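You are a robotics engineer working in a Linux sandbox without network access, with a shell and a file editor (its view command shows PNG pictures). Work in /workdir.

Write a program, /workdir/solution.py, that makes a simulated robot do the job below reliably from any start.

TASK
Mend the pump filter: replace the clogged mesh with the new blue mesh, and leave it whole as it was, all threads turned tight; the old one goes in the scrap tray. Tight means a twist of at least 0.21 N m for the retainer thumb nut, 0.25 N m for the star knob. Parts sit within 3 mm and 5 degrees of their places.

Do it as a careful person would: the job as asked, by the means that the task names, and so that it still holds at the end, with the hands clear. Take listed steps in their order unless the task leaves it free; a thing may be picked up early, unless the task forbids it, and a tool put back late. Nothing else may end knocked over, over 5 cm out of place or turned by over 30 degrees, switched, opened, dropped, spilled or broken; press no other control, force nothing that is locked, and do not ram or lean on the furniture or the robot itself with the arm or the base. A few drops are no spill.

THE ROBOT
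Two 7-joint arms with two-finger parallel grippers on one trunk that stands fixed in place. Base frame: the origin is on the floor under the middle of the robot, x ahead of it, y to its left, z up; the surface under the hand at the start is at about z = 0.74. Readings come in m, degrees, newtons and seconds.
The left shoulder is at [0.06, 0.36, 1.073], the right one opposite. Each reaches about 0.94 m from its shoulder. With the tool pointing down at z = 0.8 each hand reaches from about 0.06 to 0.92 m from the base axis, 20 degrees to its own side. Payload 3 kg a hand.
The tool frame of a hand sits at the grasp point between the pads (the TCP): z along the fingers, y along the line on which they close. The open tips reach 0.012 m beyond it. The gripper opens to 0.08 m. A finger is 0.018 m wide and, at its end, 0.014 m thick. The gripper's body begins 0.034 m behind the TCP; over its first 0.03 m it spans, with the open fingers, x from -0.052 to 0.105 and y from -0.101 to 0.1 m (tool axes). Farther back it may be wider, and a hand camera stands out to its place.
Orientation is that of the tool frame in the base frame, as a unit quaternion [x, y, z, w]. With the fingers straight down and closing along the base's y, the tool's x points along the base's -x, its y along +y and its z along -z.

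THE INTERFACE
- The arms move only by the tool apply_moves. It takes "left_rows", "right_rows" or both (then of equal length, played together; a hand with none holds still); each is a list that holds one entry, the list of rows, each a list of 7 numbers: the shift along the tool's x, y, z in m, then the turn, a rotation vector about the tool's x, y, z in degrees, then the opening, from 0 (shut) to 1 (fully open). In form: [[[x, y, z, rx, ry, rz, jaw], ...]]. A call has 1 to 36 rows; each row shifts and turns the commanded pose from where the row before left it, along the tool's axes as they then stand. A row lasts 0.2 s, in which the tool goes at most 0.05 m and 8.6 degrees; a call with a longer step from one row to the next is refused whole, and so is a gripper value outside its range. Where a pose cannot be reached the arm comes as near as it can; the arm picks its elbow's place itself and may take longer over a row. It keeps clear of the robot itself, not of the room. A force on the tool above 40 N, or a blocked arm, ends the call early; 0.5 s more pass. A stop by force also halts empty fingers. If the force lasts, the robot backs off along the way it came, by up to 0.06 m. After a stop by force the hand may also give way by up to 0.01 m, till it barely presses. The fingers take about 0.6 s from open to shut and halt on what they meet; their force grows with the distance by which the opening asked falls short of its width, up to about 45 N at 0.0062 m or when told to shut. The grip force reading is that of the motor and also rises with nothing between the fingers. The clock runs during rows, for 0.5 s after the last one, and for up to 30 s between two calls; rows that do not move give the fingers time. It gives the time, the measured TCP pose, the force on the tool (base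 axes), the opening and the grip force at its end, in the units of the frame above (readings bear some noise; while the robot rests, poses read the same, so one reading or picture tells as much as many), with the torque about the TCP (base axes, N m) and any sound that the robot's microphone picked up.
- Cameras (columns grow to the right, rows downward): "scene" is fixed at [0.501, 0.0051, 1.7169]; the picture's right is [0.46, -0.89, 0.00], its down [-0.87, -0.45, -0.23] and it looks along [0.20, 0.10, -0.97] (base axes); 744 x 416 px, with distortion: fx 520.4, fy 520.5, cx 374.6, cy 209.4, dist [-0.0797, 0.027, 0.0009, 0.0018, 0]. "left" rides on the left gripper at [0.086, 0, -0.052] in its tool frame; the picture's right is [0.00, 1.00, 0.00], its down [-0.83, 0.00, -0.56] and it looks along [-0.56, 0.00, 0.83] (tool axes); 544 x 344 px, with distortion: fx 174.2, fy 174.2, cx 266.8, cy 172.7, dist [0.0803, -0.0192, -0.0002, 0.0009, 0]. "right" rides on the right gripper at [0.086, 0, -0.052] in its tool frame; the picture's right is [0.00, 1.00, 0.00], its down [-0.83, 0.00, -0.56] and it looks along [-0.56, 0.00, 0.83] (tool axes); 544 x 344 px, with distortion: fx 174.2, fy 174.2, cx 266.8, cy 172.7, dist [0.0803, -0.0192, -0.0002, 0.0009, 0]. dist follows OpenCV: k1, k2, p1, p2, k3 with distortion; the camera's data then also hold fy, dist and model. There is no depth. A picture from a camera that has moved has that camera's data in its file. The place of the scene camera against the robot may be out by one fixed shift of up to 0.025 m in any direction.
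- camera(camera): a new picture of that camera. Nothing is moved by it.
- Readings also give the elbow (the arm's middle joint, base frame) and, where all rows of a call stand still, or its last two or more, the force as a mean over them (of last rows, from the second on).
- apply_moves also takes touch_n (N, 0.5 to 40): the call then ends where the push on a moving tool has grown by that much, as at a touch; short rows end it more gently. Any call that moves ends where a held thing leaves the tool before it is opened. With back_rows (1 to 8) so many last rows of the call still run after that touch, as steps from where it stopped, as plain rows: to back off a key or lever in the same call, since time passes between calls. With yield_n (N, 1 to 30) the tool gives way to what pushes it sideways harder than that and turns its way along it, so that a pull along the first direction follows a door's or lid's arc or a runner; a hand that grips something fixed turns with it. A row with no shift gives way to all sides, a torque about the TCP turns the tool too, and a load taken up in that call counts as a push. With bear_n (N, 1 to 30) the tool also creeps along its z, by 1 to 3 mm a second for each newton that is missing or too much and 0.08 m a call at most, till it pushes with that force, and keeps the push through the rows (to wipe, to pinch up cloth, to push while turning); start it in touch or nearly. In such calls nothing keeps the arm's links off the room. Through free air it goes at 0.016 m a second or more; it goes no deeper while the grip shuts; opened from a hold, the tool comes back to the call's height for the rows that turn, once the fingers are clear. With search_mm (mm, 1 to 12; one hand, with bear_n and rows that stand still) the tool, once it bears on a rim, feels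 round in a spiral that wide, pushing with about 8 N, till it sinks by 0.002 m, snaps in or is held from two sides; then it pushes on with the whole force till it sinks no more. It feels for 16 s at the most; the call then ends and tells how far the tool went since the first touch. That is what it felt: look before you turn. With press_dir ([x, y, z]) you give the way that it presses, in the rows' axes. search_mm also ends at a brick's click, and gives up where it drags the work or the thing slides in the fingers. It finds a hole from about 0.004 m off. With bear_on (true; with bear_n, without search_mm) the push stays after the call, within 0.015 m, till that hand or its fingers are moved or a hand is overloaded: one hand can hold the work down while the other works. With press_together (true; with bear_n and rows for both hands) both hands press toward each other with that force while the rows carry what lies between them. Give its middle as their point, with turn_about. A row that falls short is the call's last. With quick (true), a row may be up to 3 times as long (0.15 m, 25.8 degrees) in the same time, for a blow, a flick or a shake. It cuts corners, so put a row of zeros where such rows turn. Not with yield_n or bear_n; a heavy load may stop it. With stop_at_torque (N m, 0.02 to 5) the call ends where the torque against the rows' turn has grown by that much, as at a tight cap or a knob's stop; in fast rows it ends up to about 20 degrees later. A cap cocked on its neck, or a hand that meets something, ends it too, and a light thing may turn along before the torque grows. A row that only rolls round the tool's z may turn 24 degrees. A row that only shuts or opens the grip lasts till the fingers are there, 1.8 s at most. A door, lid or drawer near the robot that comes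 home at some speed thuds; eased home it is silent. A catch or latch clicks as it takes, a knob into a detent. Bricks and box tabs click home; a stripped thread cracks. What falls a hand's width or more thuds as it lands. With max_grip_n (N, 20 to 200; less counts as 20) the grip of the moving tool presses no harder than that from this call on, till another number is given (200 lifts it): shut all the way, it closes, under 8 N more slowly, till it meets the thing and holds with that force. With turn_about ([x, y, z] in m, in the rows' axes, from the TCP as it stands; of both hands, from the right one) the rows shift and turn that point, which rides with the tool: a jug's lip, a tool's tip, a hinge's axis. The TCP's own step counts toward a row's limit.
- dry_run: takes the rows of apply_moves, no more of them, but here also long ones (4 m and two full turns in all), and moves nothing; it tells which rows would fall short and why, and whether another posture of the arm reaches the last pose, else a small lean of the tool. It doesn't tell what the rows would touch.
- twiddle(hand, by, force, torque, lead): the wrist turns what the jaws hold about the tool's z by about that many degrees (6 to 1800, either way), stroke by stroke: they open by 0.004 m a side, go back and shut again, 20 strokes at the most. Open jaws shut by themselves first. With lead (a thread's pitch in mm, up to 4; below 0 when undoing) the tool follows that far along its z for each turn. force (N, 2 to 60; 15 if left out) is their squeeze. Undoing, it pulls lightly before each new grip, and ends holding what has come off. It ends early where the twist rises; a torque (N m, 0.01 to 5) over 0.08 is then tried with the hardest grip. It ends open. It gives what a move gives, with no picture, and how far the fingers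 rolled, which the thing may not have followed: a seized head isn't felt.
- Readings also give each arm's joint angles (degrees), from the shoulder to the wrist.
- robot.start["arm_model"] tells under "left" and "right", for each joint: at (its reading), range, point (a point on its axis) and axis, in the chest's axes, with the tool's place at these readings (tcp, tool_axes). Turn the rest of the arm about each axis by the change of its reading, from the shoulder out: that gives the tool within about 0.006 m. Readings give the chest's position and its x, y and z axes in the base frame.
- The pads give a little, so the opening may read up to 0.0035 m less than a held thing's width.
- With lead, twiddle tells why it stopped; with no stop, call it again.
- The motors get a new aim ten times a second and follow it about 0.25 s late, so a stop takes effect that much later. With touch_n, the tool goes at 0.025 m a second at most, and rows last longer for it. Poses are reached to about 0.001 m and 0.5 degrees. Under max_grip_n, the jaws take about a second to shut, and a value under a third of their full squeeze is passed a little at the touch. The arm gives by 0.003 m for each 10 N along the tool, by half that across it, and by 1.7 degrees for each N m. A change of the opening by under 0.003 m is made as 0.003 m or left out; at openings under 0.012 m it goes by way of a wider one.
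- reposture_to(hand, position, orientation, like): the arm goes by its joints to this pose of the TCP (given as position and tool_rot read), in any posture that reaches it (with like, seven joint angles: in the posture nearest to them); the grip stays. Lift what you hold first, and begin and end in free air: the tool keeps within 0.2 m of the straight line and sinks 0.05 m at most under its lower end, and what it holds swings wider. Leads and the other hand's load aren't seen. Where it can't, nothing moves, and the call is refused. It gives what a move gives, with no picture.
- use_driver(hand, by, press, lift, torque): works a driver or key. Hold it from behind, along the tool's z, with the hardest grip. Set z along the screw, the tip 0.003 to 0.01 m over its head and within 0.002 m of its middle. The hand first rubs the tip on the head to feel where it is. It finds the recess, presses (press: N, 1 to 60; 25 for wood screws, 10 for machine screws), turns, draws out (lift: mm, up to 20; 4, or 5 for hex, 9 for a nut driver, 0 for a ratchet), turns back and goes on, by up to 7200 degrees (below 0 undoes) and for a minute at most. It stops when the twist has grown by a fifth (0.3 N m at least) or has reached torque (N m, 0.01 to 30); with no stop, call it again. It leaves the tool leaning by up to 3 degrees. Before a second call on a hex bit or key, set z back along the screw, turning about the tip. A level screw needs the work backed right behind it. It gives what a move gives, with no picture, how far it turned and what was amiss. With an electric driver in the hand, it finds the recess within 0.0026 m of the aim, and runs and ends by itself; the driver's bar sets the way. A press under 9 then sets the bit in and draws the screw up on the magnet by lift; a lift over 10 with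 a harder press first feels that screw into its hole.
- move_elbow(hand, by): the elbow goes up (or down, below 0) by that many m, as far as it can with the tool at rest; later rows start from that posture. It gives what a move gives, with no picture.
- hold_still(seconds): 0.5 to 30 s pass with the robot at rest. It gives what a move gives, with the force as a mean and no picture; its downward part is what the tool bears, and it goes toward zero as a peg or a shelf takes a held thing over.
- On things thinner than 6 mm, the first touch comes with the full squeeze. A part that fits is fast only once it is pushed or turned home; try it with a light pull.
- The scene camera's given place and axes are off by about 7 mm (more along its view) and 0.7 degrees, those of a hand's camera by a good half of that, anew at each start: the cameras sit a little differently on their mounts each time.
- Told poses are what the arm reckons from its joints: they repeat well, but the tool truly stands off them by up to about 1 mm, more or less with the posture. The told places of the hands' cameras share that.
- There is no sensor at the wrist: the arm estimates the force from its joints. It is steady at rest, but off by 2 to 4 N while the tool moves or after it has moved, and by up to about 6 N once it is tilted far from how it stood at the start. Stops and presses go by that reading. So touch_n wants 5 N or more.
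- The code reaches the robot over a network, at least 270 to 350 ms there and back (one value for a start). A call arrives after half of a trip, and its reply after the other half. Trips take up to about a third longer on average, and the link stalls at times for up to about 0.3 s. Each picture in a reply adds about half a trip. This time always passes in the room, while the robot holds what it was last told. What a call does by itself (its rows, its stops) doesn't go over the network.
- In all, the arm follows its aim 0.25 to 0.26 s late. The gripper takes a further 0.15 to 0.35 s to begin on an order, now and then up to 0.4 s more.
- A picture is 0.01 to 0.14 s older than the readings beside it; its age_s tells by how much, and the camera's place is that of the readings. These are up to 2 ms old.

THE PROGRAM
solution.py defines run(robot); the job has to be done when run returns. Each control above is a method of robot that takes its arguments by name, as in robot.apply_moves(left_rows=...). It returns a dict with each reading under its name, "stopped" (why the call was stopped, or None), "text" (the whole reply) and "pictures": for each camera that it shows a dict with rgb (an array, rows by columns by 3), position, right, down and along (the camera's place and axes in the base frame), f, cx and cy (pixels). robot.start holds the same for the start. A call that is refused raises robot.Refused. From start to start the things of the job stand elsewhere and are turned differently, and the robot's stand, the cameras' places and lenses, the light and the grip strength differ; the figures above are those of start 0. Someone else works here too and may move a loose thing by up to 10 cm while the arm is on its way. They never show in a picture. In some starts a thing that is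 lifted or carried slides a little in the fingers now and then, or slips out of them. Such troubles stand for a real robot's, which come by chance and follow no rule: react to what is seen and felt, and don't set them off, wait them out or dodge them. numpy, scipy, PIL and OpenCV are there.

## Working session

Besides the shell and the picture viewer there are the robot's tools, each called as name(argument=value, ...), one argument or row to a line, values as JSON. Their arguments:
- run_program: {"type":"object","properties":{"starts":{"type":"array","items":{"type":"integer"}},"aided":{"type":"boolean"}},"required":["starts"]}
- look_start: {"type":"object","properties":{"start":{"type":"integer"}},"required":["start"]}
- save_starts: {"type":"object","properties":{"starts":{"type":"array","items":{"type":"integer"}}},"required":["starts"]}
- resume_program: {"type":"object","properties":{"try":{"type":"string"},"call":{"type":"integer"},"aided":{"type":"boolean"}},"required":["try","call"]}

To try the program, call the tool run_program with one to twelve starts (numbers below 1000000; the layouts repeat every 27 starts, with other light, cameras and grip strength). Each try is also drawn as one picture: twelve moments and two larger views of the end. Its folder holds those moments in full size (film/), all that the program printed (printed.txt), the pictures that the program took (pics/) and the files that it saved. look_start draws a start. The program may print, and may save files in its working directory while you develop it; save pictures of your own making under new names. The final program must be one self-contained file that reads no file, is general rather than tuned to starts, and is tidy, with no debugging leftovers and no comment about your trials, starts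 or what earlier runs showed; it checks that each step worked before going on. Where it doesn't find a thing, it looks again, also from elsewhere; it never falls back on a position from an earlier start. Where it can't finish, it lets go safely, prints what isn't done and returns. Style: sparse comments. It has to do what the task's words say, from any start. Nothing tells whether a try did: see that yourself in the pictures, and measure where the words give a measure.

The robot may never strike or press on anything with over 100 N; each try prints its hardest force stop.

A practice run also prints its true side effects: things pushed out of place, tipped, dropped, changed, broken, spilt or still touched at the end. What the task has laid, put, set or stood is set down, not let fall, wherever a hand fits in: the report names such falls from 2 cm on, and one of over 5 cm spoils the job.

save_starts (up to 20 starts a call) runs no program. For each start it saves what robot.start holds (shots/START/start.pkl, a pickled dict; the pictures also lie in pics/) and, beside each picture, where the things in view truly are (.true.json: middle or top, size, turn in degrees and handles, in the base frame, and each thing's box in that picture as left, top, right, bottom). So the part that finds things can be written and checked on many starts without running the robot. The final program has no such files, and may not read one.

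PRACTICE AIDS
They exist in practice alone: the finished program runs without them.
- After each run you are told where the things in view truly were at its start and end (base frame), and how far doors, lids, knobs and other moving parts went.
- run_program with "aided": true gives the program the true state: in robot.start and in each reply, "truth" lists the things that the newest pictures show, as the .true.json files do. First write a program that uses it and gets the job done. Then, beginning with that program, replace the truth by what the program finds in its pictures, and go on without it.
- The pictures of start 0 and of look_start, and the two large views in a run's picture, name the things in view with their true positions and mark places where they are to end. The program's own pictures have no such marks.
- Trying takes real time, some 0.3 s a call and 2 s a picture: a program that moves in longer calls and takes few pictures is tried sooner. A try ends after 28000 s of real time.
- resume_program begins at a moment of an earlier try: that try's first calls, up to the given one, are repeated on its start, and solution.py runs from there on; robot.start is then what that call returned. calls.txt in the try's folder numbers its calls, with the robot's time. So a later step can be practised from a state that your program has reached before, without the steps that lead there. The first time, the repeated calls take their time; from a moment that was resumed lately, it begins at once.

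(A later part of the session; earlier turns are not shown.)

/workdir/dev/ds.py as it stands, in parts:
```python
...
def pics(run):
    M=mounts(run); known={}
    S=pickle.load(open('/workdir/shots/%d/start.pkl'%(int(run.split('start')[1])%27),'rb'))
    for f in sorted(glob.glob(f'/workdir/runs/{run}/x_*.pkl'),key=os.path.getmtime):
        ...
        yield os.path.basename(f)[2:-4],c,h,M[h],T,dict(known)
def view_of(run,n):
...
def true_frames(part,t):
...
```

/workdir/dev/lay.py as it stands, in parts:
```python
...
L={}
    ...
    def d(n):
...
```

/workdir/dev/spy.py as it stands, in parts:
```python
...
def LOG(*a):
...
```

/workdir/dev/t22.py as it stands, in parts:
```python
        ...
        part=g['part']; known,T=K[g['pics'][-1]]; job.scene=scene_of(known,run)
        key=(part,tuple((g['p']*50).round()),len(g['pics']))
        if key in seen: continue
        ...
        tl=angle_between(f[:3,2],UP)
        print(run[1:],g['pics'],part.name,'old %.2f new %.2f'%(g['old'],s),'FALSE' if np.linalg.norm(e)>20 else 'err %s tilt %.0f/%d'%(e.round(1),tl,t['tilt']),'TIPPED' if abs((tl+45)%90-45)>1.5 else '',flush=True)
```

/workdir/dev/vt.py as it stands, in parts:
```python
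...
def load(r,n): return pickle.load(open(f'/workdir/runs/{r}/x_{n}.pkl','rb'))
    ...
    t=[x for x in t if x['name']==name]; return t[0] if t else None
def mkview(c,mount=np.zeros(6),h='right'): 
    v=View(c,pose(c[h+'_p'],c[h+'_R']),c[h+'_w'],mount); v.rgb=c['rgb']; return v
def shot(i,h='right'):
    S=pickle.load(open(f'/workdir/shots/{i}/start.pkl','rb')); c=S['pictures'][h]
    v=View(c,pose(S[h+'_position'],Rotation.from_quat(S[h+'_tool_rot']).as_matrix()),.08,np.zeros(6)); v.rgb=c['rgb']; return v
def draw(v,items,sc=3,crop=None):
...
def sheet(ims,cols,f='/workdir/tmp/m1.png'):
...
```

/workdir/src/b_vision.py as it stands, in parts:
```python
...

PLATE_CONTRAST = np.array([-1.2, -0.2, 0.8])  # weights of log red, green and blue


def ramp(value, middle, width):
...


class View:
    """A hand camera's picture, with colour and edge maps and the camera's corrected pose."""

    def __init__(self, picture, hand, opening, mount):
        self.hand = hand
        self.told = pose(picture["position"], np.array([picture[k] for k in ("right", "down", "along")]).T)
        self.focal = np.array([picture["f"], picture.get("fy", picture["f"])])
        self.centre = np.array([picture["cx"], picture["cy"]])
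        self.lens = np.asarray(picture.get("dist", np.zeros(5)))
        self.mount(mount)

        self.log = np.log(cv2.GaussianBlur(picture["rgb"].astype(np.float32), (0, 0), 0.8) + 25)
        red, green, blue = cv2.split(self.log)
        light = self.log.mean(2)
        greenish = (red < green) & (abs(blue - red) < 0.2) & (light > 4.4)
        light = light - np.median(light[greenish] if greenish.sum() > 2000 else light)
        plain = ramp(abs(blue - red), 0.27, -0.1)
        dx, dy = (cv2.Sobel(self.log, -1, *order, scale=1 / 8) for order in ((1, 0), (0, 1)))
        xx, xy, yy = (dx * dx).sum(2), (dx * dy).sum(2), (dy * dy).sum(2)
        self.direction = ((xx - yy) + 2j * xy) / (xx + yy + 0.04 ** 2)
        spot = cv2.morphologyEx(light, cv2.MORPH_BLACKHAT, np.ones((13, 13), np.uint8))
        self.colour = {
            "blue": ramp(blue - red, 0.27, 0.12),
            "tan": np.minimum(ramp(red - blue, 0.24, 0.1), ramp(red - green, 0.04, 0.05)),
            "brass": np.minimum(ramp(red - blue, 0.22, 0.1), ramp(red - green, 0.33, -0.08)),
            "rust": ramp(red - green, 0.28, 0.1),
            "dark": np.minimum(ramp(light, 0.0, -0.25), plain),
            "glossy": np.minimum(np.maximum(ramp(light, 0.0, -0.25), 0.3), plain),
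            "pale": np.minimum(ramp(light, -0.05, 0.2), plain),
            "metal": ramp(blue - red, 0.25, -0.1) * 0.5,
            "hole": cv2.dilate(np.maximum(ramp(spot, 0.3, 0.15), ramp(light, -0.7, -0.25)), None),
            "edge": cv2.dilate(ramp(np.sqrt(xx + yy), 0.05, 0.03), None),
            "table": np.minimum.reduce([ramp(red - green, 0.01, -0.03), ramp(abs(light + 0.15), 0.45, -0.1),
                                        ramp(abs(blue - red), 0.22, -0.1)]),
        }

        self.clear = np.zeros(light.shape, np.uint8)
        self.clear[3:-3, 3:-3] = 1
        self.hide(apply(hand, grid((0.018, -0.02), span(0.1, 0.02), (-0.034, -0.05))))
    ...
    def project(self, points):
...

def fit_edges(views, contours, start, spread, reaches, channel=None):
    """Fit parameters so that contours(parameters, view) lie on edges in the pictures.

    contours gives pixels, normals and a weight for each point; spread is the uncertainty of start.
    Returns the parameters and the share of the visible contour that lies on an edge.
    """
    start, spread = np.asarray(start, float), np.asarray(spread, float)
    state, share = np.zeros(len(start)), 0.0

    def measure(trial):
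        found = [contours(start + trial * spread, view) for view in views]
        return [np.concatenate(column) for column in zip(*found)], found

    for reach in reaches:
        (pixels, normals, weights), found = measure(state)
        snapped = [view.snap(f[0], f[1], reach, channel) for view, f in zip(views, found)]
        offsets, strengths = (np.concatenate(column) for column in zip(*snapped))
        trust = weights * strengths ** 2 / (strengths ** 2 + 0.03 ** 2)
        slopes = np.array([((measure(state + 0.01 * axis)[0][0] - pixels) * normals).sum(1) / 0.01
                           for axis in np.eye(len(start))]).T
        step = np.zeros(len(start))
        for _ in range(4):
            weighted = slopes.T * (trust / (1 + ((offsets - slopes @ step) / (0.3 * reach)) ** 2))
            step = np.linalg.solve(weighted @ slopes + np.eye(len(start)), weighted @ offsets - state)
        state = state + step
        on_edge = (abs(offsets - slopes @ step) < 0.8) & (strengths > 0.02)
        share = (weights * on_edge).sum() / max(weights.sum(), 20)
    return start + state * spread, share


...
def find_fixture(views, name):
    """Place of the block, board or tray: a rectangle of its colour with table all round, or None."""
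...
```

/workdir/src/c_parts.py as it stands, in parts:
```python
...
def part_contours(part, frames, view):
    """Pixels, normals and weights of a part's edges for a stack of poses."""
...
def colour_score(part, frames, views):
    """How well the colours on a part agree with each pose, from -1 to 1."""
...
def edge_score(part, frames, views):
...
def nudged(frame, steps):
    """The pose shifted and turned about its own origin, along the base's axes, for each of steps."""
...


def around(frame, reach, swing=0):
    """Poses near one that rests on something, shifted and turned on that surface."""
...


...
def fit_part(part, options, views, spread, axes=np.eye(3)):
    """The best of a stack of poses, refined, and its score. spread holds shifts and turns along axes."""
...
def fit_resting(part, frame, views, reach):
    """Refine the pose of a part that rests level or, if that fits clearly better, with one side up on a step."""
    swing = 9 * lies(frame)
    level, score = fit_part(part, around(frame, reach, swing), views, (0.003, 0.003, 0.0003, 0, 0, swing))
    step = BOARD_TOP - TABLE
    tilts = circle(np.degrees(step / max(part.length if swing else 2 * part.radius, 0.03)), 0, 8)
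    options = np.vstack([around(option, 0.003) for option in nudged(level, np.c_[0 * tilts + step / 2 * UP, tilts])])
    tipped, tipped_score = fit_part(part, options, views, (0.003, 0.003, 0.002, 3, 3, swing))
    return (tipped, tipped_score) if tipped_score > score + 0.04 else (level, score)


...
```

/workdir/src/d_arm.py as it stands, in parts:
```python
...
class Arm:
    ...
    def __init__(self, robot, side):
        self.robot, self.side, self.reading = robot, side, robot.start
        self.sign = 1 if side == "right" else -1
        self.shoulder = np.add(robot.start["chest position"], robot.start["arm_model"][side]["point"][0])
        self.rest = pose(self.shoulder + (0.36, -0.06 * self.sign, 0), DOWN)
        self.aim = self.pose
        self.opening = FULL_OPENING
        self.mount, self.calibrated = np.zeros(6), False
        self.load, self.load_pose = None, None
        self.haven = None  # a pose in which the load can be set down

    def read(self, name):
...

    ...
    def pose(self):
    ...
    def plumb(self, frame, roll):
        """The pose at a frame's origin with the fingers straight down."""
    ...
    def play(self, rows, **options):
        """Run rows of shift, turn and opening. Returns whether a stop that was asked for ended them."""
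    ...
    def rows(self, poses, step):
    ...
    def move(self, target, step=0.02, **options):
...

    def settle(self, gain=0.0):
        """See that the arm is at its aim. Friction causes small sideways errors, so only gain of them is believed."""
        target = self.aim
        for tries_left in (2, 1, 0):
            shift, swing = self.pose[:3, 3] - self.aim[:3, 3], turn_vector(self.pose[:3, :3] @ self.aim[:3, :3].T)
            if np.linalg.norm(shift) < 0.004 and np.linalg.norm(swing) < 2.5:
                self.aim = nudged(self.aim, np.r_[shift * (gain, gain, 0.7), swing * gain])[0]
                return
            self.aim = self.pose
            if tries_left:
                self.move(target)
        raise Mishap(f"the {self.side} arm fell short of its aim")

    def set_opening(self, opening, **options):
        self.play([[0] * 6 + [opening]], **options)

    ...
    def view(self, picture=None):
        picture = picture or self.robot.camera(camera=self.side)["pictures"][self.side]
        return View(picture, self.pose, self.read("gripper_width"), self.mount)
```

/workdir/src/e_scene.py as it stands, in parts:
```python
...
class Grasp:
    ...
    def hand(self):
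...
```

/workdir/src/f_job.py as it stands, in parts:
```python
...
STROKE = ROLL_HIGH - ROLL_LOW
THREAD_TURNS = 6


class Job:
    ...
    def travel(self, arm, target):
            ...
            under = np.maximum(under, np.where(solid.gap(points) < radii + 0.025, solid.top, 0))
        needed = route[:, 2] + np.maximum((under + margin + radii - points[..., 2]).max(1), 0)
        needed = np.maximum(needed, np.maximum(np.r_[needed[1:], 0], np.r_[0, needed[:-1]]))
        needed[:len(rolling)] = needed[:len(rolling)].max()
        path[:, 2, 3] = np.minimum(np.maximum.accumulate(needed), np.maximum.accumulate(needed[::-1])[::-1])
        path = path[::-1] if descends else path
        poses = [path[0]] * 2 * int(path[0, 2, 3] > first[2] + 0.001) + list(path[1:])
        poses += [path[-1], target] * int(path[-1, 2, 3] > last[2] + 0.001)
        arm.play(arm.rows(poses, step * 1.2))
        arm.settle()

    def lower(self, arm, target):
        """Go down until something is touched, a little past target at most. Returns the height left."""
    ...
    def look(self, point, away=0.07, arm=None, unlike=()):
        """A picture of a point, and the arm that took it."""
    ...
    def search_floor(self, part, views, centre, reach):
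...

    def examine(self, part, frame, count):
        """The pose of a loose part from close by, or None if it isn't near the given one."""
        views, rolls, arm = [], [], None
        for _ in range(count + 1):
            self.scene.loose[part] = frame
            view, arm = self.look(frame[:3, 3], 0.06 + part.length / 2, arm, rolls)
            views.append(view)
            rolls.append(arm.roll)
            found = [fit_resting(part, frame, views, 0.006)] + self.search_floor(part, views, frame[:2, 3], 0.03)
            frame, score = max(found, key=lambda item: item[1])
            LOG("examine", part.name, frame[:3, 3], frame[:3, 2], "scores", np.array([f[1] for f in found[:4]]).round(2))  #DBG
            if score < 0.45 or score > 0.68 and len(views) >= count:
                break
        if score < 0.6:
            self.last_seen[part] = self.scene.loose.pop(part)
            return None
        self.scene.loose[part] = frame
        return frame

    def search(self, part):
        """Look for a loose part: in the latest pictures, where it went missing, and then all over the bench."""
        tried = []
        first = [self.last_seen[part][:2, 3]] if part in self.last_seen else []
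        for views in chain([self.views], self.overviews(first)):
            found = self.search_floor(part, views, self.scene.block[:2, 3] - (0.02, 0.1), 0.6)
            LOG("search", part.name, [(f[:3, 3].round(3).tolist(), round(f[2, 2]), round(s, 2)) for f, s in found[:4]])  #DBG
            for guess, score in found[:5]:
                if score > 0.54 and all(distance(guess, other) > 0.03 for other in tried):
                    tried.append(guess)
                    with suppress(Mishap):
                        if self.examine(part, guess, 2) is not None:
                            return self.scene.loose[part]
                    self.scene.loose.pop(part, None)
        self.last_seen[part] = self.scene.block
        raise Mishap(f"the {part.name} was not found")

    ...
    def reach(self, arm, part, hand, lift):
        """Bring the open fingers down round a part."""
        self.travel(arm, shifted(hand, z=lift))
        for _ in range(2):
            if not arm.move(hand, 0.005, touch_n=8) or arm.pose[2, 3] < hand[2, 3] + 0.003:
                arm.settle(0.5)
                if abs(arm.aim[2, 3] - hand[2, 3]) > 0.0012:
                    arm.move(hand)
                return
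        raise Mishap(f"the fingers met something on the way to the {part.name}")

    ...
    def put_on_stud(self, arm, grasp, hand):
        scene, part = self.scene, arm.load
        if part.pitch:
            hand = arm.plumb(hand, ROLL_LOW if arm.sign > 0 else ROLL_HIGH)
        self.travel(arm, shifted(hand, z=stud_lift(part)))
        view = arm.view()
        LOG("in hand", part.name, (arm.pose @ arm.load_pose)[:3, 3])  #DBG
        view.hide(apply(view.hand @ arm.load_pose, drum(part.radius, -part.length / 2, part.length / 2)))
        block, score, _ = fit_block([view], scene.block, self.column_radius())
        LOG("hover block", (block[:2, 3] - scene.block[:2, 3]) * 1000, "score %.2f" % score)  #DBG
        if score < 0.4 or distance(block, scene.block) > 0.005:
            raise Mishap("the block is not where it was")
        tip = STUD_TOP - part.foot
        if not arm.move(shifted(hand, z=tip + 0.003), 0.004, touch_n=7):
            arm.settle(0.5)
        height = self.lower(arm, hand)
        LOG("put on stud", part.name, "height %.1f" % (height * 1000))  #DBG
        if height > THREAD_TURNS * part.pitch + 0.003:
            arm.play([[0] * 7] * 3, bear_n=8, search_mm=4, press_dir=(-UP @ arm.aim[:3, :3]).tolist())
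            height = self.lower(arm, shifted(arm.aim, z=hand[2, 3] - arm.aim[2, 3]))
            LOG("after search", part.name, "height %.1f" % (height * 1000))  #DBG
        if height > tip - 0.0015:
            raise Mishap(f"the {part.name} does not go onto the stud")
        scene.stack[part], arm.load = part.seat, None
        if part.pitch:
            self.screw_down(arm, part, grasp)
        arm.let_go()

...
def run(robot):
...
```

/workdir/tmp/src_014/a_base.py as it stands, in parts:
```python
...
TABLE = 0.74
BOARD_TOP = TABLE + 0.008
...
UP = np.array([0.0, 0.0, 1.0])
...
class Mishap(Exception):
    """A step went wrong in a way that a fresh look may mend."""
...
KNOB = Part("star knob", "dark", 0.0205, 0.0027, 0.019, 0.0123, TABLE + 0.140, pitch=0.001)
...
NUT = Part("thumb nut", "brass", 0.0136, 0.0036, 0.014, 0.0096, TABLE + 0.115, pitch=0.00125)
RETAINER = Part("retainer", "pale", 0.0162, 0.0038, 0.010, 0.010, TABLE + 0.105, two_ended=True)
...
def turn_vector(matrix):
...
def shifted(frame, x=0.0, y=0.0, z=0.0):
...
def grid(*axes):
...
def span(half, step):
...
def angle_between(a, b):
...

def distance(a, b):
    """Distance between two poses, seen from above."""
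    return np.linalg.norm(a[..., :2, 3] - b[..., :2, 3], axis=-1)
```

```bash
cd /workdir; python3 - <<'E'
p='/workdir/src/d_arm.py'; s=open(p).read()
a=s.index('    def settle(self'); b=s.index('    def set_opening(')
s=s[:a]+'''    def settle(self, target, within):
        """See that the arm is at a pose. Small errors come from friction, so the aim follows them only in part."""
        for tries_left in (2, 1, 0):
            shift, swing = offset(self.aim, self.pose)
            sideways = min(np.linalg.norm(shift[:2]) / 0.003, 1)
            believed = np.r_[shift * (sideways, sideways, 0.8), swing * min(np.linalg.norm(swing) / 1.2, 1)]
            self.aim = nudged(self.aim, believed)[0]
            miss, misturn = np.linalg.norm(offset(target, self.pose), axis=1)
            if miss < (within if tries_left else 0.004) and misturn < 2.5:
                return
            if tries_left:
                self.move(target)
        raise Mishap(f"the {self.side} arm fell short of its aim")

'''+s[b:]
open(p,'w').write(s)
p='/workdir/src/a_base.py'; s=open(p).read()
s=s.replace('''def distance(a, b):''','''def offset(a, b):
    """Shift and turn from one pose to another, along the base's axes."""
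    return b[:3, 3] - a[:3, 3], turn_vector(b[:3, :3] @ a[:3, :3].T)


def distance(a, b):''')
open(p,'w').write(s)
p='/workdir/src/f_job.py'; s=open(p).read()
s=s.replace('''        arm.play(arm.rows(poses, step * 1.2))
        arm.settle()
''','''        arm.play(arm.rows(poses, step * 1.2))
        arm.settle(target, ROUGHLY)
''')
s=s.replace('''                arm.settle(0.5)
                if abs(arm.aim[2, 3] - hand[2, 3]) > 0.0012:
                    arm.move(hand)
                return
''','''                arm.settle(hand, CLOSELY)
                return
''')
s=s.replace('''        arm.settle()
        arm.move(arm.plumb(''','''        arm.settle(arm.aim, ROUGHLY)
        arm.move(arm.plumb(''')
s=s.replace('''        if not arm.move(shifted(hand, z=tip + 0.003), 0.004, touch_n=7):
            arm.settle(0.5)
''','''        if not arm.move(shifted(hand, z=tip + 0.003), 0.004, touch_n=7):
            arm.settle(arm.aim, CLOSELY)
''')
s=s.replace('''        if height > THREAD_TURNS * part.pitch + 0.003:
            arm.play([[0] * 7] * 3, bear_n=8, search_mm=4, press_dir=(-UP @ arm.aim[:3, :3]).tolist())
            height = self.lower(arm, shifted(arm.aim, z=hand[2, 3] - arm.aim[2, 3]))
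            LOG("after search", part.name, "height %.1f" % (height * 1000))  #DBG
''','''        for force in (8, 12):
            if height > THREAD_TURNS * part.pitch + 0.003:
                arm.play([[0] * 7] * 3, bear_n=force, search_mm=4, press_dir=(-UP @ arm.aim[:3, :3]).tolist())
                height = self.lower(arm, shifted(arm.aim, z=hand[2, 3] - arm.aim[2, 3]))
                LOG("after search", part.name, "height %.1f" % (height * 1000))  #DBG
''')
s=s.replace('''THREAD_TURNS = 6
''','''THREAD_TURNS = 6
ROUGHLY, CLOSELY = 0.004, 0.0013
''')
a=s.index('    def examine('); b=s.index('    def search(')
s=s[:a]+'''    def examine(self, part, frame, count):
        """The pose of a loose part from close by, or None if it isn't near the given one."""
        views, rolls, arm, axis = [], [], None, frame[:3, 2]
        for _ in range(3):
            self.scene.loose[part] = frame
            view, arm = self.look(frame[:3, 3], 0.06 + part.length / 2, arm, rolls)
            views = views * arm.calibrated + [view]
            rolls.append(arm.roll)
            found = [fit_resting(part, frame, views, 0.006)] + self.search_floor(part, views, frame[:2, 3], 0.03)
            frame, score = max(found, key=lambda item: item[1])
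            LOG("examine", part.name, frame[:3, 3], frame[:3, 2], "scores", np.array([f[1] for f in found[:4]]).round(2))  #DBG
            if score < 0.45 or score > 0.68 and len(rolls) >= (count if frame[:3, 2] @ axis > 0.98 else 2):
                break
        if score < 0.6:
            self.last_seen[part] = self.scene.loose.pop(part)
            return None
        self.scene.loose[part] = frame
        return frame

'''+s[b:]
open(p,'w').write(s)
p='/workdir/src/c_parts.py'; s=open(p).read()
s=s.replace('''    step = BOARD_TOP - TABLE
    tilts =''','''    if len(views) < 2:
        return level, score
    step = BOARD_TOP - TABLE
    tilts =''')
open(p,'w').write(s)
p='/workdir/dev/t22.py'; s=open(p).read()
s=s[:s.index("        print(run[1:]")]+'''        if not t or np.linalg.norm(e)>20: continue
        def right(g): 
            a=angle_between(g[:3,2],UP); return np.linalg.norm(g[:3,3]-t['centre'])<.005 and (abs(a-t['tilt'])<6 or part.two_ended and abs(180-a-t['tilt'])<6)
        good=max([s for g,s in F if right(g)],default=0); wrong=max([(s,angle_between(g[:3,2],UP)) for g,s in F if not right(g)],default=(0,0))
        if good-wrong[0]<.07 or good<.68: print(run[1:],g['pics'],part.name,'good %.2f wrong %.2f (tilt %.0f) true %d'%(good,*wrong,t['tilt']),flush=True)
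'''
s=s.replace("        key=(part,","        if part not in (NUT,KNOB,RETAINER): continue\n        key=(part,")
open(p,'w').write(s)
E
cd dev; (python3 t22.py 015_start30 015_start36 015_start39 015_start41 015_start42 015_start44 014_start2 014_start8 > ../tmp/a.txt &  python3 t22.py 015_start47 015_start49 015_start50 015_start52 015_start53 013_start6 013_start8 013_start21 013_start26 > ../tmp/b.txt; wait); cat ../tmp/a.txt ../tmp/b.txt | cut -c1-110
```

```text
15_start36 [125] thumb nut good 0.79 wrong 0.85 (tilt 164) true 0
14_start2 [87, 89] star knob good 0.61 wrong 0.52 (tilt 90) true 90
14_start2 [111, 113, 115] star knob good 0.66 wrong 0.61 (tilt 90) true 90
14_start2 [117, 119] star knob good 0.61 wrong 0.52 (tilt 90) true 90
14_start2 [175, 177, 179] star knob good 0.66 wrong 0.60 (tilt 90) true 90
14_start2 [280, 282, 284] thumb nut good 0.90 wrong 0.84 (tilt 166) true 0
14_start8 [109, 111] star knob good 0.61 wrong 0.52 (tilt 90) true 90
14_start8 [139, 141] star knob good 0.59 wrong 0.52 (tilt 90) true 90
13_start6 [119] thumb nut good 0.93 wrong 0.86 (tilt 180) true 0
```

```bash
cd /workdir; grep -h "truth star knob.*tilt 90" runs/014_start2/log.txt runs/014_start14/log.txt | sort | uniq | head -5; python3 - <<'E'
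p='/workdir/src/c_parts.py'; s=open(p).read()
s=s.replace("    return (tipped, tipped_score) if tipped_score > score + 0.04 else (level, score)\n","    return (tipped, tipped_score - 0.04) if tipped_score - 0.04 > score else (level, score)\n")
open(p,'w').write(s)
E
cat > dev/t26.py <<'E'
from ds import *
ims=[]
for run,ns in (('014_start2',(87,89)),('014_start8',(139,141)),('014_start21',(83,85))):
    vs=[view_of(run,n)[0] for n in ns]; t=view_of(run,ns[0])[1]['star knob']
    F=np.vstack([around(f,.0015) for f in true_frames(KNOB,t)])
    for dz in (0,.002):
        f,s=fit_part(KNOB,F,vs,(.003,.003,dz+.0003,0,0,9)); print(run,t['centre'],f[:3,3].round(4).tolist(),'%.2f e %.2f c %.2f'%(s,edge_score(KNOB,f[None],vs)[0],colour_score(KNOB,f[None],vs)[0]))
    for v in vs:
        px,nm,w=part_contours(KNOB,f[None],v); c=px[0].mean(0); ims.append(draw(v,[(px[0][w[0]>0],(0,0,255))],5,(c[0]-45,c[1]-40,90,80)))
sheet(ims,3)
E
cd dev; python3 t26.py
```

```text
   truth star knob [0.75, -0.214, 0.761] yaw 102.0 tilt 90
   truth star knob [0.751, -0.218, 0.761] yaw -79.0 tilt 90
   truth star knob [0.752, -0.222, 0.761] yaw -79.0 tilt 90
   truth star knob [0.76, -0.431, 0.769] yaw 84.0 tilt 90
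   truth star knob [0.786, -0.253, 0.761] yaw -80.0 tilt 90
014_start2 [0.818, -0.469, 0.769] [0.8158, -0.4676, 0.769] 0.27 e 0.07 c 0.31
014_start2 [0.818, -0.469, 0.769] [0.8159, -0.4675, 0.7688] 0.26 e 0.07 c 0.31
014_start8 [0.802, -0.368, 0.769] [0.8022, -0.3676, 0.7688] 0.59 e 0.85 c 0.02
014_start8 [0.802, -0.368, 0.769] [0.8022, -0.3676, 0.7688] 0.60 e 0.85 c 0.02
014_start21 [0.795, -0.257, 0.769] [0.7945, -0.2567, 0.7692] 0.60 e 0.85 c 0.17
014_start21 [0.795, -0.257, 0.769] [0.7944, -0.2567, 0.7693] 0.62 e 0.84 c 0.17
```

View /workdir/tmp/m1.png

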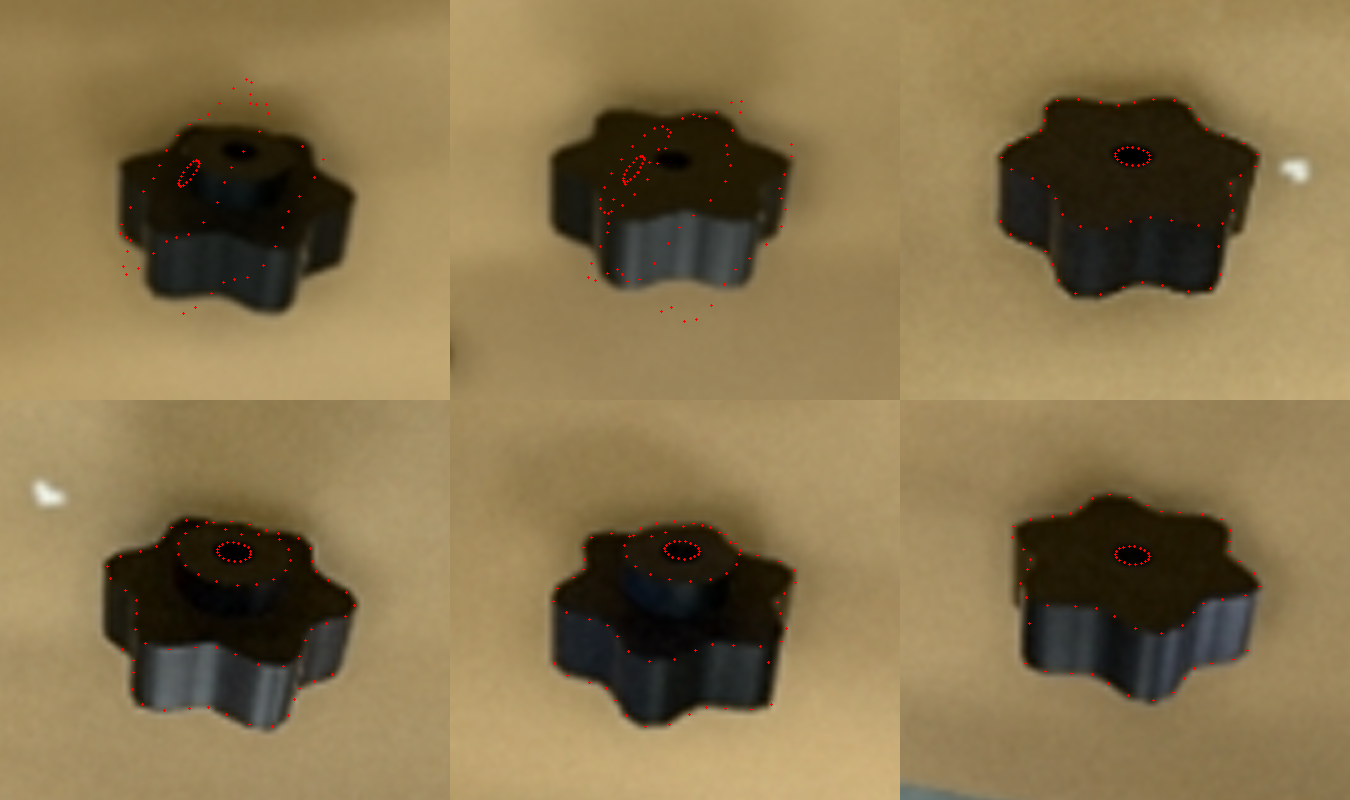

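```bash
cd /workdir; python3 - <<'E'
p='/workdir/src/b_vision.py'; s=open(p).read()
s=s.replace('''        plain = ramp(abs(blue - red), 0.27, -0.1)
''','''        black = ramp(light, -0.7, -0.25)
        plain = np.maximum(ramp(abs(blue - red), 0.27, -0.1), black)
''')
s=s.replace("ramp(spot, 0.3, 0.15), ramp(light, -0.7, -0.25))","ramp(spot, 0.3, 0.15), black)")
open(p,'w').write(s)
E
cd dev; python3 t26.py; (python3 t22.py 015_start30 015_start36 015_start39 015_start41 014_start21 014_start2 014_start8 > ../tmp/a.txt &  python3 t22.py 015_start47 015_start49 015_start50 015_start52 015_start53 013_start6 013_start8 013_start21 013_start26 > ../tmp/b.txt; wait); cat ../tmp/a.txt ../tmp/b.txt | cut -c1-110
```

```text
014_start2 [0.818, -0.469, 0.769] [0.8174, -0.4685, 0.7688] 0.84 e 0.83 c 0.83
014_start2 [0.818, -0.469, 0.769] [0.8174, -0.4686, 0.7686] 0.86 e 0.84 c 0.81
014_start8 [0.802, -0.368, 0.769] [0.8022, -0.3676, 0.7688] 0.86 e 0.85 c 0.82
014_start8 [0.802, -0.368, 0.769] [0.8022, -0.3676, 0.7688] 0.86 e 0.85 c 0.82
014_start21 [0.795, -0.257, 0.769] [0.7945, -0.2567, 0.7692] 0.78 e 0.83 c 0.72
014_start21 [0.795, -0.257, 0.769] [0.7944, -0.2567, 0.7693] 0.80 e 0.85 c 0.72
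15_start36 [125] thumb nut good 0.79 wrong 0.85 (tilt 164) true 0
14_start21 [77, 79, 81] star knob good 0.77 wrong 0.73 (tilt 90) true 90
13_start6 [119] thumb nut good 0.93 wrong 0.86 (tilt 180) true 0
```

save_starts(
  starts=[200,201,202,203,204,205,206,207,208,209,210,211,212,213,214,215,216,217,218,219],
)

```text
shots/200: start.pkl, pics/000_scene.true.json, pics/000_right.true.json, pics/000_left.true.json
shots/201: start.pkl, pics/000_scene.true.json, pics/000_right.true.json, pics/000_left.true.json
shots/202: start.pkl, pics/000_scene.true.json, pics/000_right.true.json, pics/000_left.true.json
shots/203: start.pkl, pics/000_scene.true.json, pics/000_right.true.json, pics/000_left.true.json
shots/204: start.pkl, pics/000_scene.true.json, pics/000_right.true.json, pics/000_left.true.json
shots/205: start.pkl, pics/000_scene.true.json, pics/000_right.true.json, pics/000_left.true.json
shots/206: start.pkl, pics/000_scene.true.json, pics/000_right.true.json, pics/000_left.true.json
shots/207: start.pkl, pics/000_scene.true.json, pics/000_right.true.json, pics/000_left.true.json
shots/208: start.pkl, pics/000_scene.true.json, pics/000_right.true.json, pics/000_left.true.json
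shots/209: start.pkl, pics/000_scene.true.json, pics/000_right.true.json, pics/000_left.true.json
shots/210: start.pkl, pics/000_scene.true.json, pics/000_right.true.json, pics/000_left.true.json
shots/211: start.pkl, pics/000_scene.true.json, pics/000_right.true.json, pics/000_left.true.json
shots/212: start.pkl, pics/000_scene.true.json, pics/000_right.true.json, pics/000_left.true.json
shots/213: start.pkl, pics/000_scene.true.json, pics/000_right.true.json, pics/000_left.true.json
shots/214: start.pkl, pics/000_scene.true.json, pics/000_right.true.json, pics/000_left.true.json
shots/215: start.pkl, pics/000_scene.true.json, pics/000_right.true.json, pics/000_left.true.json
shots/216: start.pkl, pics/000_scene.true.json, pics/000_right.true.json, pics/000_left.true.json
shots/217: start.pkl, pics/000_scene.true.json, pics/000_right.true.json, pics/000_left.true.json
shots/218: start.pkl, pics/000_scene.true.json, pics/000_right.true.json, pics/000_left.true.json
shots/219: start.pkl, pics/000_scene.true.json, pics/000_right.true.json, pics/000_left.true.json
```

save_starts(
  starts=[220,221,222,223,224,225,226,227,228,229,230,231,232,233,234,235,236,237,238,239],
)

```text
shots/220: start.pkl, pics/000_scene.true.json, pics/000_right.true.json, pics/000_left.true.json
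shots/221: start.pkl, pics/000_scene.true.json, pics/000_right.true.json, pics/000_left.true.json
shots/222: start.pkl, pics/000_scene.true.json, pics/000_right.true.json, pics/000_left.true.json
shots/223: start.pkl, pics/000_scene.true.json, pics/000_right.true.json, pics/000_left.true.json
shots/224: start.pkl, pics/000_scene.true.json, pics/000_right.true.json, pics/000_left.true.json
shots/225: start.pkl, pics/000_scene.true.json, pics/000_right.true.json, pics/000_left.true.json
shots/226: start.pkl, pics/000_scene.true.json, pics/000_right.true.json, pics/000_left.true.json
shots/227: start.pkl, pics/000_scene.true.json, pics/000_right.true.json, pics/000_left.true.json
shots/228: start.pkl, pics/000_scene.true.json, pics/000_right.true.json, pics/000_left.true.json
shots/229: start.pkl, pics/000_scene.true.json, pics/000_right.true.json, pics/000_left.true.json
shots/230: start.pkl, pics/000_scene.true.json, pics/000_right.true.json, pics/000_left.true.json
shots/231: start.pkl, pics/000_scene.true.json, pics/000_right.true.json, pics/000_left.true.json
shots/232: start.pkl, pics/000_scene.true.json, pics/000_right.true.json, pics/000_left.true.json
shots/233: start.pkl, pics/000_scene.true.json, pics/000_right.true.json, pics/000_left.true.json
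shots/234: start.pkl, pics/000_scene.true.json, pics/000_right.true.json, pics/000_left.true.json
shots/235: start.pkl, pics/000_scene.true.json, pics/000_right.true.json, pics/000_left.true.json
shots/236: start.pkl, pics/000_scene.true.json, pics/000_right.true.json, pics/000_left.true.json
shots/237: start.pkl, pics/000_scene.true.json, pics/000_right.true.json, pics/000_left.true.json
shots/238: start.pkl, pics/000_scene.true.json, pics/000_right.true.json, pics/000_left.true.json
shots/239: start.pkl, pics/000_scene.true.json, pics/000_right.true.json, pics/000_left.true.json
```

save_starts(
  starts=[240,241,242,243,244,245,246,247,248,249,250,251,252,253,254,255,256,257,258,259],
)

```text
shots/240: start.pkl, pics/000_scene.true.json, pics/000_right.true.json, pics/000_left.true.json
shots/241: start.pkl, pics/000_scene.true.json, pics/000_right.true.json, pics/000_left.true.json
shots/242: start.pkl, pics/000_scene.true.json, pics/000_right.true.json, pics/000_left.true.json
shots/243: start.pkl, pics/000_scene.true.json, pics/000_right.true.json, pics/000_left.true.json
shots/244: start.pkl, pics/000_scene.true.json, pics/000_right.true.json, pics/000_left.true.json
shots/245: start.pkl, pics/000_scene.true.json, pics/000_right.true.json, pics/000_left.true.json
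shots/246: start.pkl, pics/000_scene.true.json, pics/000_right.true.json, pics/000_left.true.json
shots/247: start.pkl, pics/000_scene.true.json, pics/000_right.true.json, pics/000_left.true.json
shots/248: start.pkl, pics/000_scene.true.json, pics/000_right.true.json, pics/000_left.true.json
shots/249: start.pkl, pics/000_scene.true.json, pics/000_right.true.json, pics/000_left.true.json
shots/250: start.pkl, pics/000_scene.true.json, pics/000_right.true.json, pics/000_left.true.json
shots/251: start.pkl, pics/000_scene.true.json, pics/000_right.true.json, pics/000_left.true.json
shots/252: start.pkl, pics/000_scene.true.json, pics/000_right.true.json, pics/000_left.true.json
shots/253: start.pkl, pics/000_scene.true.json, pics/000_right.true.json, pics/000_left.true.json
shots/254: start.pkl, pics/000_scene.true.json, pics/000_right.true.json, pics/000_left.true.json
shots/255: start.pkl, pics/000_scene.true.json, pics/000_right.true.json, pics/000_left.true.json
shots/256: start.pkl, pics/000_scene.true.json, pics/000_right.true.json, pics/000_left.true.json
shots/257: start.pkl, pics/000_scene.true.json, pics/000_right.true.json, pics/000_left.true.json
shots/258: start.pkl, pics/000_scene.true.json, pics/000_right.true.json, pics/000_left.true.json
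shots/259: start.pkl, pics/000_scene.true.json, pics/000_right.true.json, pics/000_left.true.json
```

```bash
cd /workdir; cat dev/lay.py | head -30; ls shots/0 shots/0/pics
```

```text
import pickle, json, numpy as np
L={}
for i in range(27):
    T={}
    for c in ('scene','left','right'):
        for th in json.load(open(f'/workdir/shots/{i}/pics/000_{c}.true.json'))['things']: T[th['name']]=th
    L[i]=T
if __name__=='__main__':
  for i,T in L.items():
    s=pickle.load(open(f'/workdir/shots/{i}/start.pkl','rb'))
    def d(n):
        if n not in T: return '   -   '
        c=np.array(T[n].get('centre',T[n].get('top')))
        return '(%.3f %6.3f y%4d R%.3f L%.3f)'%(c[0],c[1],T[n].get('yaw',0),np.hypot(c[0]-.06,c[1]+.36),np.hypot(c[0]-.06,c[1]-.36))
    lf=T.get('pump filter leaflet',{})
    print('%2d'%i,'blk',d('pump filter block'),'mesh',d('blue mesh')[:13],d('blue mesh')[20:26],'tray',d('scrap'),'brd',d('parts board')[:19],'leaf',lf.get('centre','')[:2],lf.get('yaw',''), s['chest position'][2])
shots/0:
pics
start.pkl

shots/0/pics:
000_left.json
000_left.png
000_left.true.json
000_right.json
000_right.png
000_right.true.json
000_scene.json
000_scene.png
000_scene.true.json
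```

```bash
cd /workdir/dev; cat > t27.py <<'E'
from vt import *
import vt, json
from lay import L
out=[]
def LOG_(*a): out.append(a)
vt.LOG=LOG_
N={'block':'pump filter block','board':'parts board','tray':'scrap'}
for i in range(200+int(sys.argv[1]),260,2):
    T=dict(L[i%27])
    for c in ('scene','left','right'):
        for th in json.load(open(f'/workdir/shots/{i}/pics/000_{c}.true.json'))['things']: T[th['name']]=th
    vs=[shot(i),shot(i,'left')]; s='%d(%2d)'%(i,i%27); bad=False
    for k,n in N.items():
        f=find_fixture(vs,k); sc=float(out[-1][-1]); t=T.get(n)
        e=np.linalg.norm(out[-1][2]-np.array(t.get('centre',t.get('top')))[:2])*1000 if t else -1
        s+=' %s %.2f %3.0f'%(k,sc,e); bad|=sc<.42 or e>20
    if bad: print(s)
E
(python3 t27.py 0 > ../tmp/a.txt & python3 t27.py 1 > ../tmp/b.txt; wait); cat ../tmp/a.txt ../tmp/b.txt
```

```text
204(15) block 0.37   2 board 0.73   8 tray 0.66   4
210(21) block 0.18   3 board 0.58   7 tray 0.49 571
216( 0) block 0.36   6 board 0.59   4 tray 0.78   4
220( 4) block 0.39   8 board 0.72   6 tray 0.62   7
240(24) block 0.39   4 board 0.62  -1 tray 0.74   5
246( 3) block 0.41   8 board 0.57  11 tray 0.71  10
248( 5) block 0.38   4 board 0.52  -1 tray 0.78   6
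252( 9) block 0.39   4 board 0.63   5 tray 0.68   7
254(11) block 0.41   1 board 0.69   6 tray 0.70   6
258(15) block 0.41   5 board 0.74   5 tray 0.73   7
203(14) block 0.38   3 board 0.82  11 tray 0.76   3
221( 5) block 0.28   9 board 0.21 907 tray 0.61   1
253(10) block 0.37   3 board 0.48   2 tray 0.58   7
259(16) block 0.41   5 board 0.56  -1 tray 0.74   6
```

```bash
cd /workdir/dev; cat > t28.py <<'E'
from vt import *
ims=[]
for i in map(int,sys.argv[1:]):
    for h in ('right','left'):
        v=shot(i,h); a=v.rgb[:,:,::-1].copy()
        m=np.dstack([(v.colour[k]+1)*127 for k in ('blue','table','tan')]).astype(np.uint8)
        ims+=[a,m]
sheet([cv2.resize(i,None,fx=.9,fy=.9) for i in ims],4)
E
python3 t28.py 210 221 216
```

```text
(no output)
```

View /workdir/tmp/m1.png

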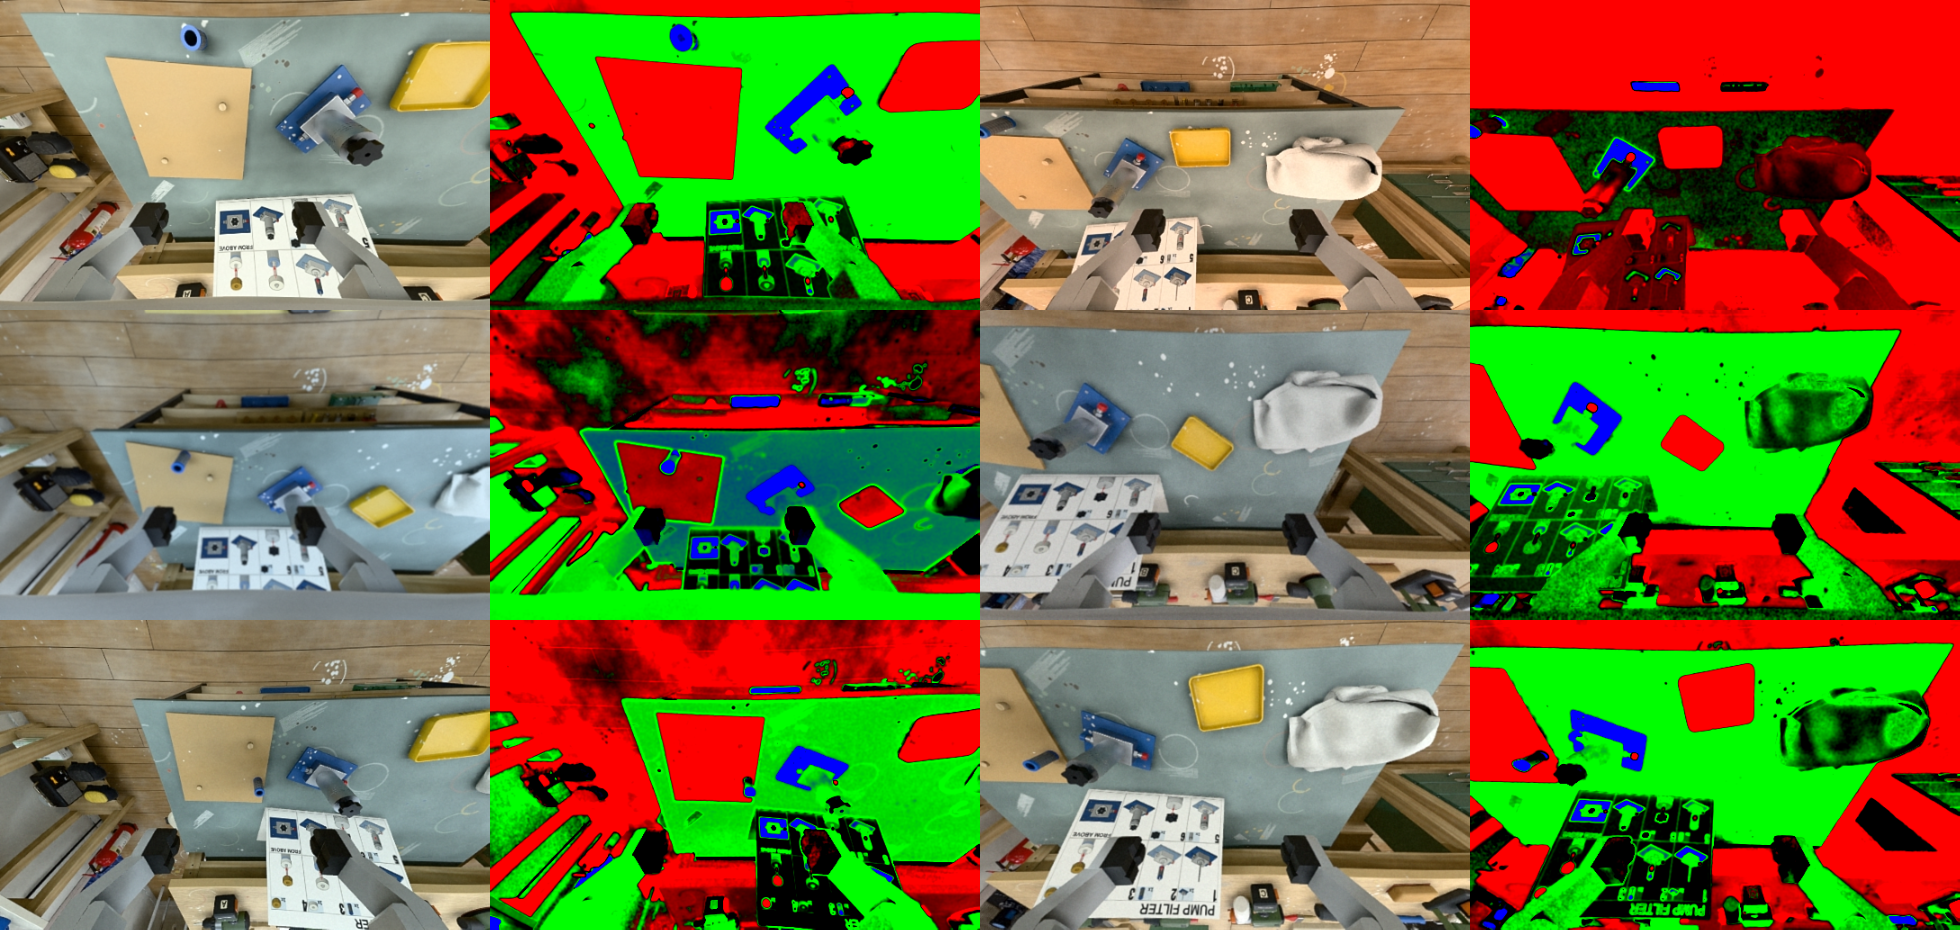

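```bash
cd /workdir/dev; cat > t29.py <<'E'
from vt import *
import vt, json, os
from lay import L
vt.VERB=False
R=[]
for i in list(range(27))+list(range(200,260)):
    T=dict(L[i%27]); b=np.array(T['pump filter block']['centre']); tr=np.array(T['scrap']['top'])
    for h in ('right','left'):
        v=shot(i,h); lg=np.log(v.rgb.astype(float)+25)
        body=np.median(lg[-6:,120:420].reshape(-1,3),0)
        P=grid(np.arange(.66,.9,.005),np.arange(b[1]+.09,tr[1]-.06,.004),[TABLE]); px=v.project(P); ok=v.read(v.clear,px)>0
        if ok.sum()<30: continue
        t=np.median(v.read(lg,px[ok]),0)
        R.append((i,h=='left',body[0]-body[1],body[2]-body[1],body[1],t[0]-t[1],t[2]-t[1],t[1]))
R=np.array(R); print(len(R))
for n,c in (('body r-g',R[:,2]),('body b-g',R[:,3]),('body g',R[:,4]),('table r-g',R[:,5]),('table b-g',R[:,6]),('table g',R[:,7]),('diff r',R[:,5]-R[:,2]),('diff b',R[:,6]-R[:,3]),('table b-r',R[:,6]-R[:,5]),('diff b-r',R[:,6]-R[:,5]-R[:,3]+R[:,2])):
    print(n.ljust(10),np.percentile(c,[0,2,10,50,90,98,100]).round(3).tolist(),'sd %.3f'%c.std())
E
python3 t29.py; cat > t30.py <<'E'
from ds import *
for run in sys.argv[1:]:
    R=[]
    for n,c,h,m,T,known in pics(run):
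        if h!='right': continue
        lg=np.log(c['rgb'].astype(float)+25); b=np.median(lg[-6:,120:420].reshape(-1,3),0); R.append((b[0]-b[1],b[2]-b[1],b[1]))
    R=np.array(R); s=shot(int(run.split('start')[1])%27) 
    print(run,np.percentile(R,[0,50,100],axis=0).T.round(2).tolist())
E
python3 t30.py 015_start30 015_start38 015_start44 015_start53
```

```text
174
body r-g   [-0.062, -0.036, -0.012, 0.037, 0.093, 0.125, 0.185] sd 0.041
body b-g   [-0.255, -0.234, -0.191, -0.105, -0.046, -0.017, 0.03] sd 0.056
body g     [4.727, 4.828, 4.905, 5.085, 5.346, 5.447, 5.489] sd 0.165
table r-g  [-0.176, -0.146, -0.124, -0.082, -0.046, -0.021, 0.034] sd 0.031
table b-g  [-0.167, -0.128, -0.103, -0.059, -0.012, 0.019, 0.054] sd 0.036
table g    [4.736, 4.863, 4.972, 5.13, 5.256, 5.345, 5.384] sd 0.116
diff r     [-0.201, -0.186, -0.166, -0.117, -0.095, -0.083, -0.056] sd 0.026
diff b     [-0.038, -0.03, 0.005, 0.042, 0.117, 0.161, 0.177] sd 0.045
table b-r  [-0.151, -0.094, -0.049, 0.028, 0.103, 0.144, 0.23] sd 0.061
diff b-r   [0.044, 0.077, 0.111, 0.159, 0.265, 0.325, 0.371] sd 0.063
015_start30 [[-0.12, 0.01, 0.09], [-0.21, -0.06, 0.14], [3.4, 4.83, 5.38]]
015_start38 [[-0.03, 0.09, 0.2], [-0.42, -0.16, -0.02], [3.91, 4.95, 5.24]]
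015_start44 [[-0.01, 0.01, 0.08], [-0.17, -0.07, 0.0], [5.09, 5.31, 5.63]]
015_start53 [[-0.06, -0.01, 0.07], [-0.23, -0.12, -0.05], [4.69, 5.28, 5.59]]
```

```bash
cd /workdir; python3 - <<'E'
p='/workdir/src/b_vision.py'; s=open(p).read()
s=s.replace('''PLATE_CONTRAST = np.array([-1.2, -0.2, 0.8])  # weights of log red, green and blue
''','''PLATE_CONTRAST = np.array([-1.2, -0.2, 0.8])  # weights of log red, green and blue
TABLE_COLOUR = np.array([0.91, 1.0, 0.935])
''')
s=s.replace("def __init__(self, picture, hand, opening, mount):","def __init__(self, picture, hand, opening, mount, balance):")
s=s.replace('''        self.log = np.log(cv2.GaussianBlur(picture["rgb"].astype(np.float32), (0, 0), 0.8) + 25)
''','''        self.rgb = cv2.GaussianBlur((picture["rgb"] * balance).astype(np.float32), (0, 0), 0.8)
        self.log = np.log(self.rgb + 25)
''')
s=s.replace('''def fit_edges(''','''def white_balance(view):
    """Gains of red, green and blue that give the table its own colour."""
    pixels = view.project(grid(np.arange(0.66, 0.88, 0.005), span(0.3, 0.005), [TABLE]))
    colours = view.read(view.rgb, pixels[view.read(view.clear, pixels) > 0]) + 1
    casts, cast = np.log(colours / colours[:, 1:2] / TABLE_COLOUR), np.zeros(3)
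    for width in (0.3, 0.15, 0.08):
        near = abs(casts - cast).max(1) < width
        cast = np.median(casts[near], 0) if near.any() else cast
    return np.exp(-cast)


def fit_edges(''',1)
open(p,'w').write(s)
p='/workdir/src/d_arm.py'; s=open(p).read()
s=s.replace('''        self.mount, self.calibrated = np.zeros(6), False
''','''        self.mount, self.calibrated, self.balance = np.zeros(6), False, np.ones(3)
        self.balance = white_balance(self.view(robot.start["pictures"][side]))
''')
s=s.replace('self.read("gripper_width"), self.mount)','self.read("gripper_width"), self.mount, self.balance)')
open(p,'w').write(s)
p='/workdir/dev/vt.py'; s=open(p).read()
s=s.replace("def mkview(c,mount=np.zeros(6),h='right'): \n    v=View(c,pose(c[h+'_p'],c[h+'_R']),c[h+'_w'],mount); v.rgb=c['rgb']; return v","def mkview(c,mount=np.zeros(6),h='right'): \n    v=View(c,pose(c[h+'_p'],c[h+'_R']),c[h+'_w'],mount,c.get('balance',np.ones(3))); v.rgb=v.rgb.clip(0,255).astype(np.uint8); return v")
s=s.replace("    v=View(c,pose(S[h+'_position'],Rotation.from_quat(S[h+'_tool_rot']).as_matrix()),.08,np.zeros(6)); v.rgb=c['rgb']; return v","    H=pose(S[h+'_position'],Rotation.from_quat(S[h+'_tool_rot']).as_matrix()); v=View(c,H,.08,np.zeros(6),white_balance(View(c,H,.08,np.zeros(6),np.ones(3)))); v.rgb=v.rgb.clip(0,255).astype(np.uint8); return v")
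open(p,'w').write(s)
E
ls runs/015_start30/pics | head -4; cd dev; python3 t29.py | grep table; (python3 t27.py 0 > ../tmp/a.txt & python3 t27.py 1 > ../tmp/b.txt; wait); cat ../tmp/a.txt ../tmp/b.txt; python3 t28.py 210 221
```

```text
000_left.json
000_left.png
000_right.json
000_right.png
table r-g  [-0.093, -0.088, -0.084, -0.078, -0.066, -0.05, -0.04] sd 0.008
table b-g  [-0.146, -0.105, -0.079, -0.061, -0.052, -0.044, -0.039] sd 0.014
table g    [4.727, 4.863, 4.971, 5.13, 5.256, 5.342, 5.384] sd 0.116
table b-r  [-0.094, -0.049, -0.007, 0.015, 0.028, 0.033, 0.043] sd 0.019
216( 0) block 0.40   6 board 0.63   4 tray 0.80   4
220( 4) block 0.39   8 board 0.74   6 tray 0.66   6
240(24) block 0.41   4 board 0.62  -1 tray 0.72   4
254(11) block 0.41   1 board 0.68   6 tray 0.71   6
203(14) block 0.40   3 board 0.77  11 tray 0.73   3
259(16) block 0.40   8 board 0.55  -1 tray 0.72   6
```

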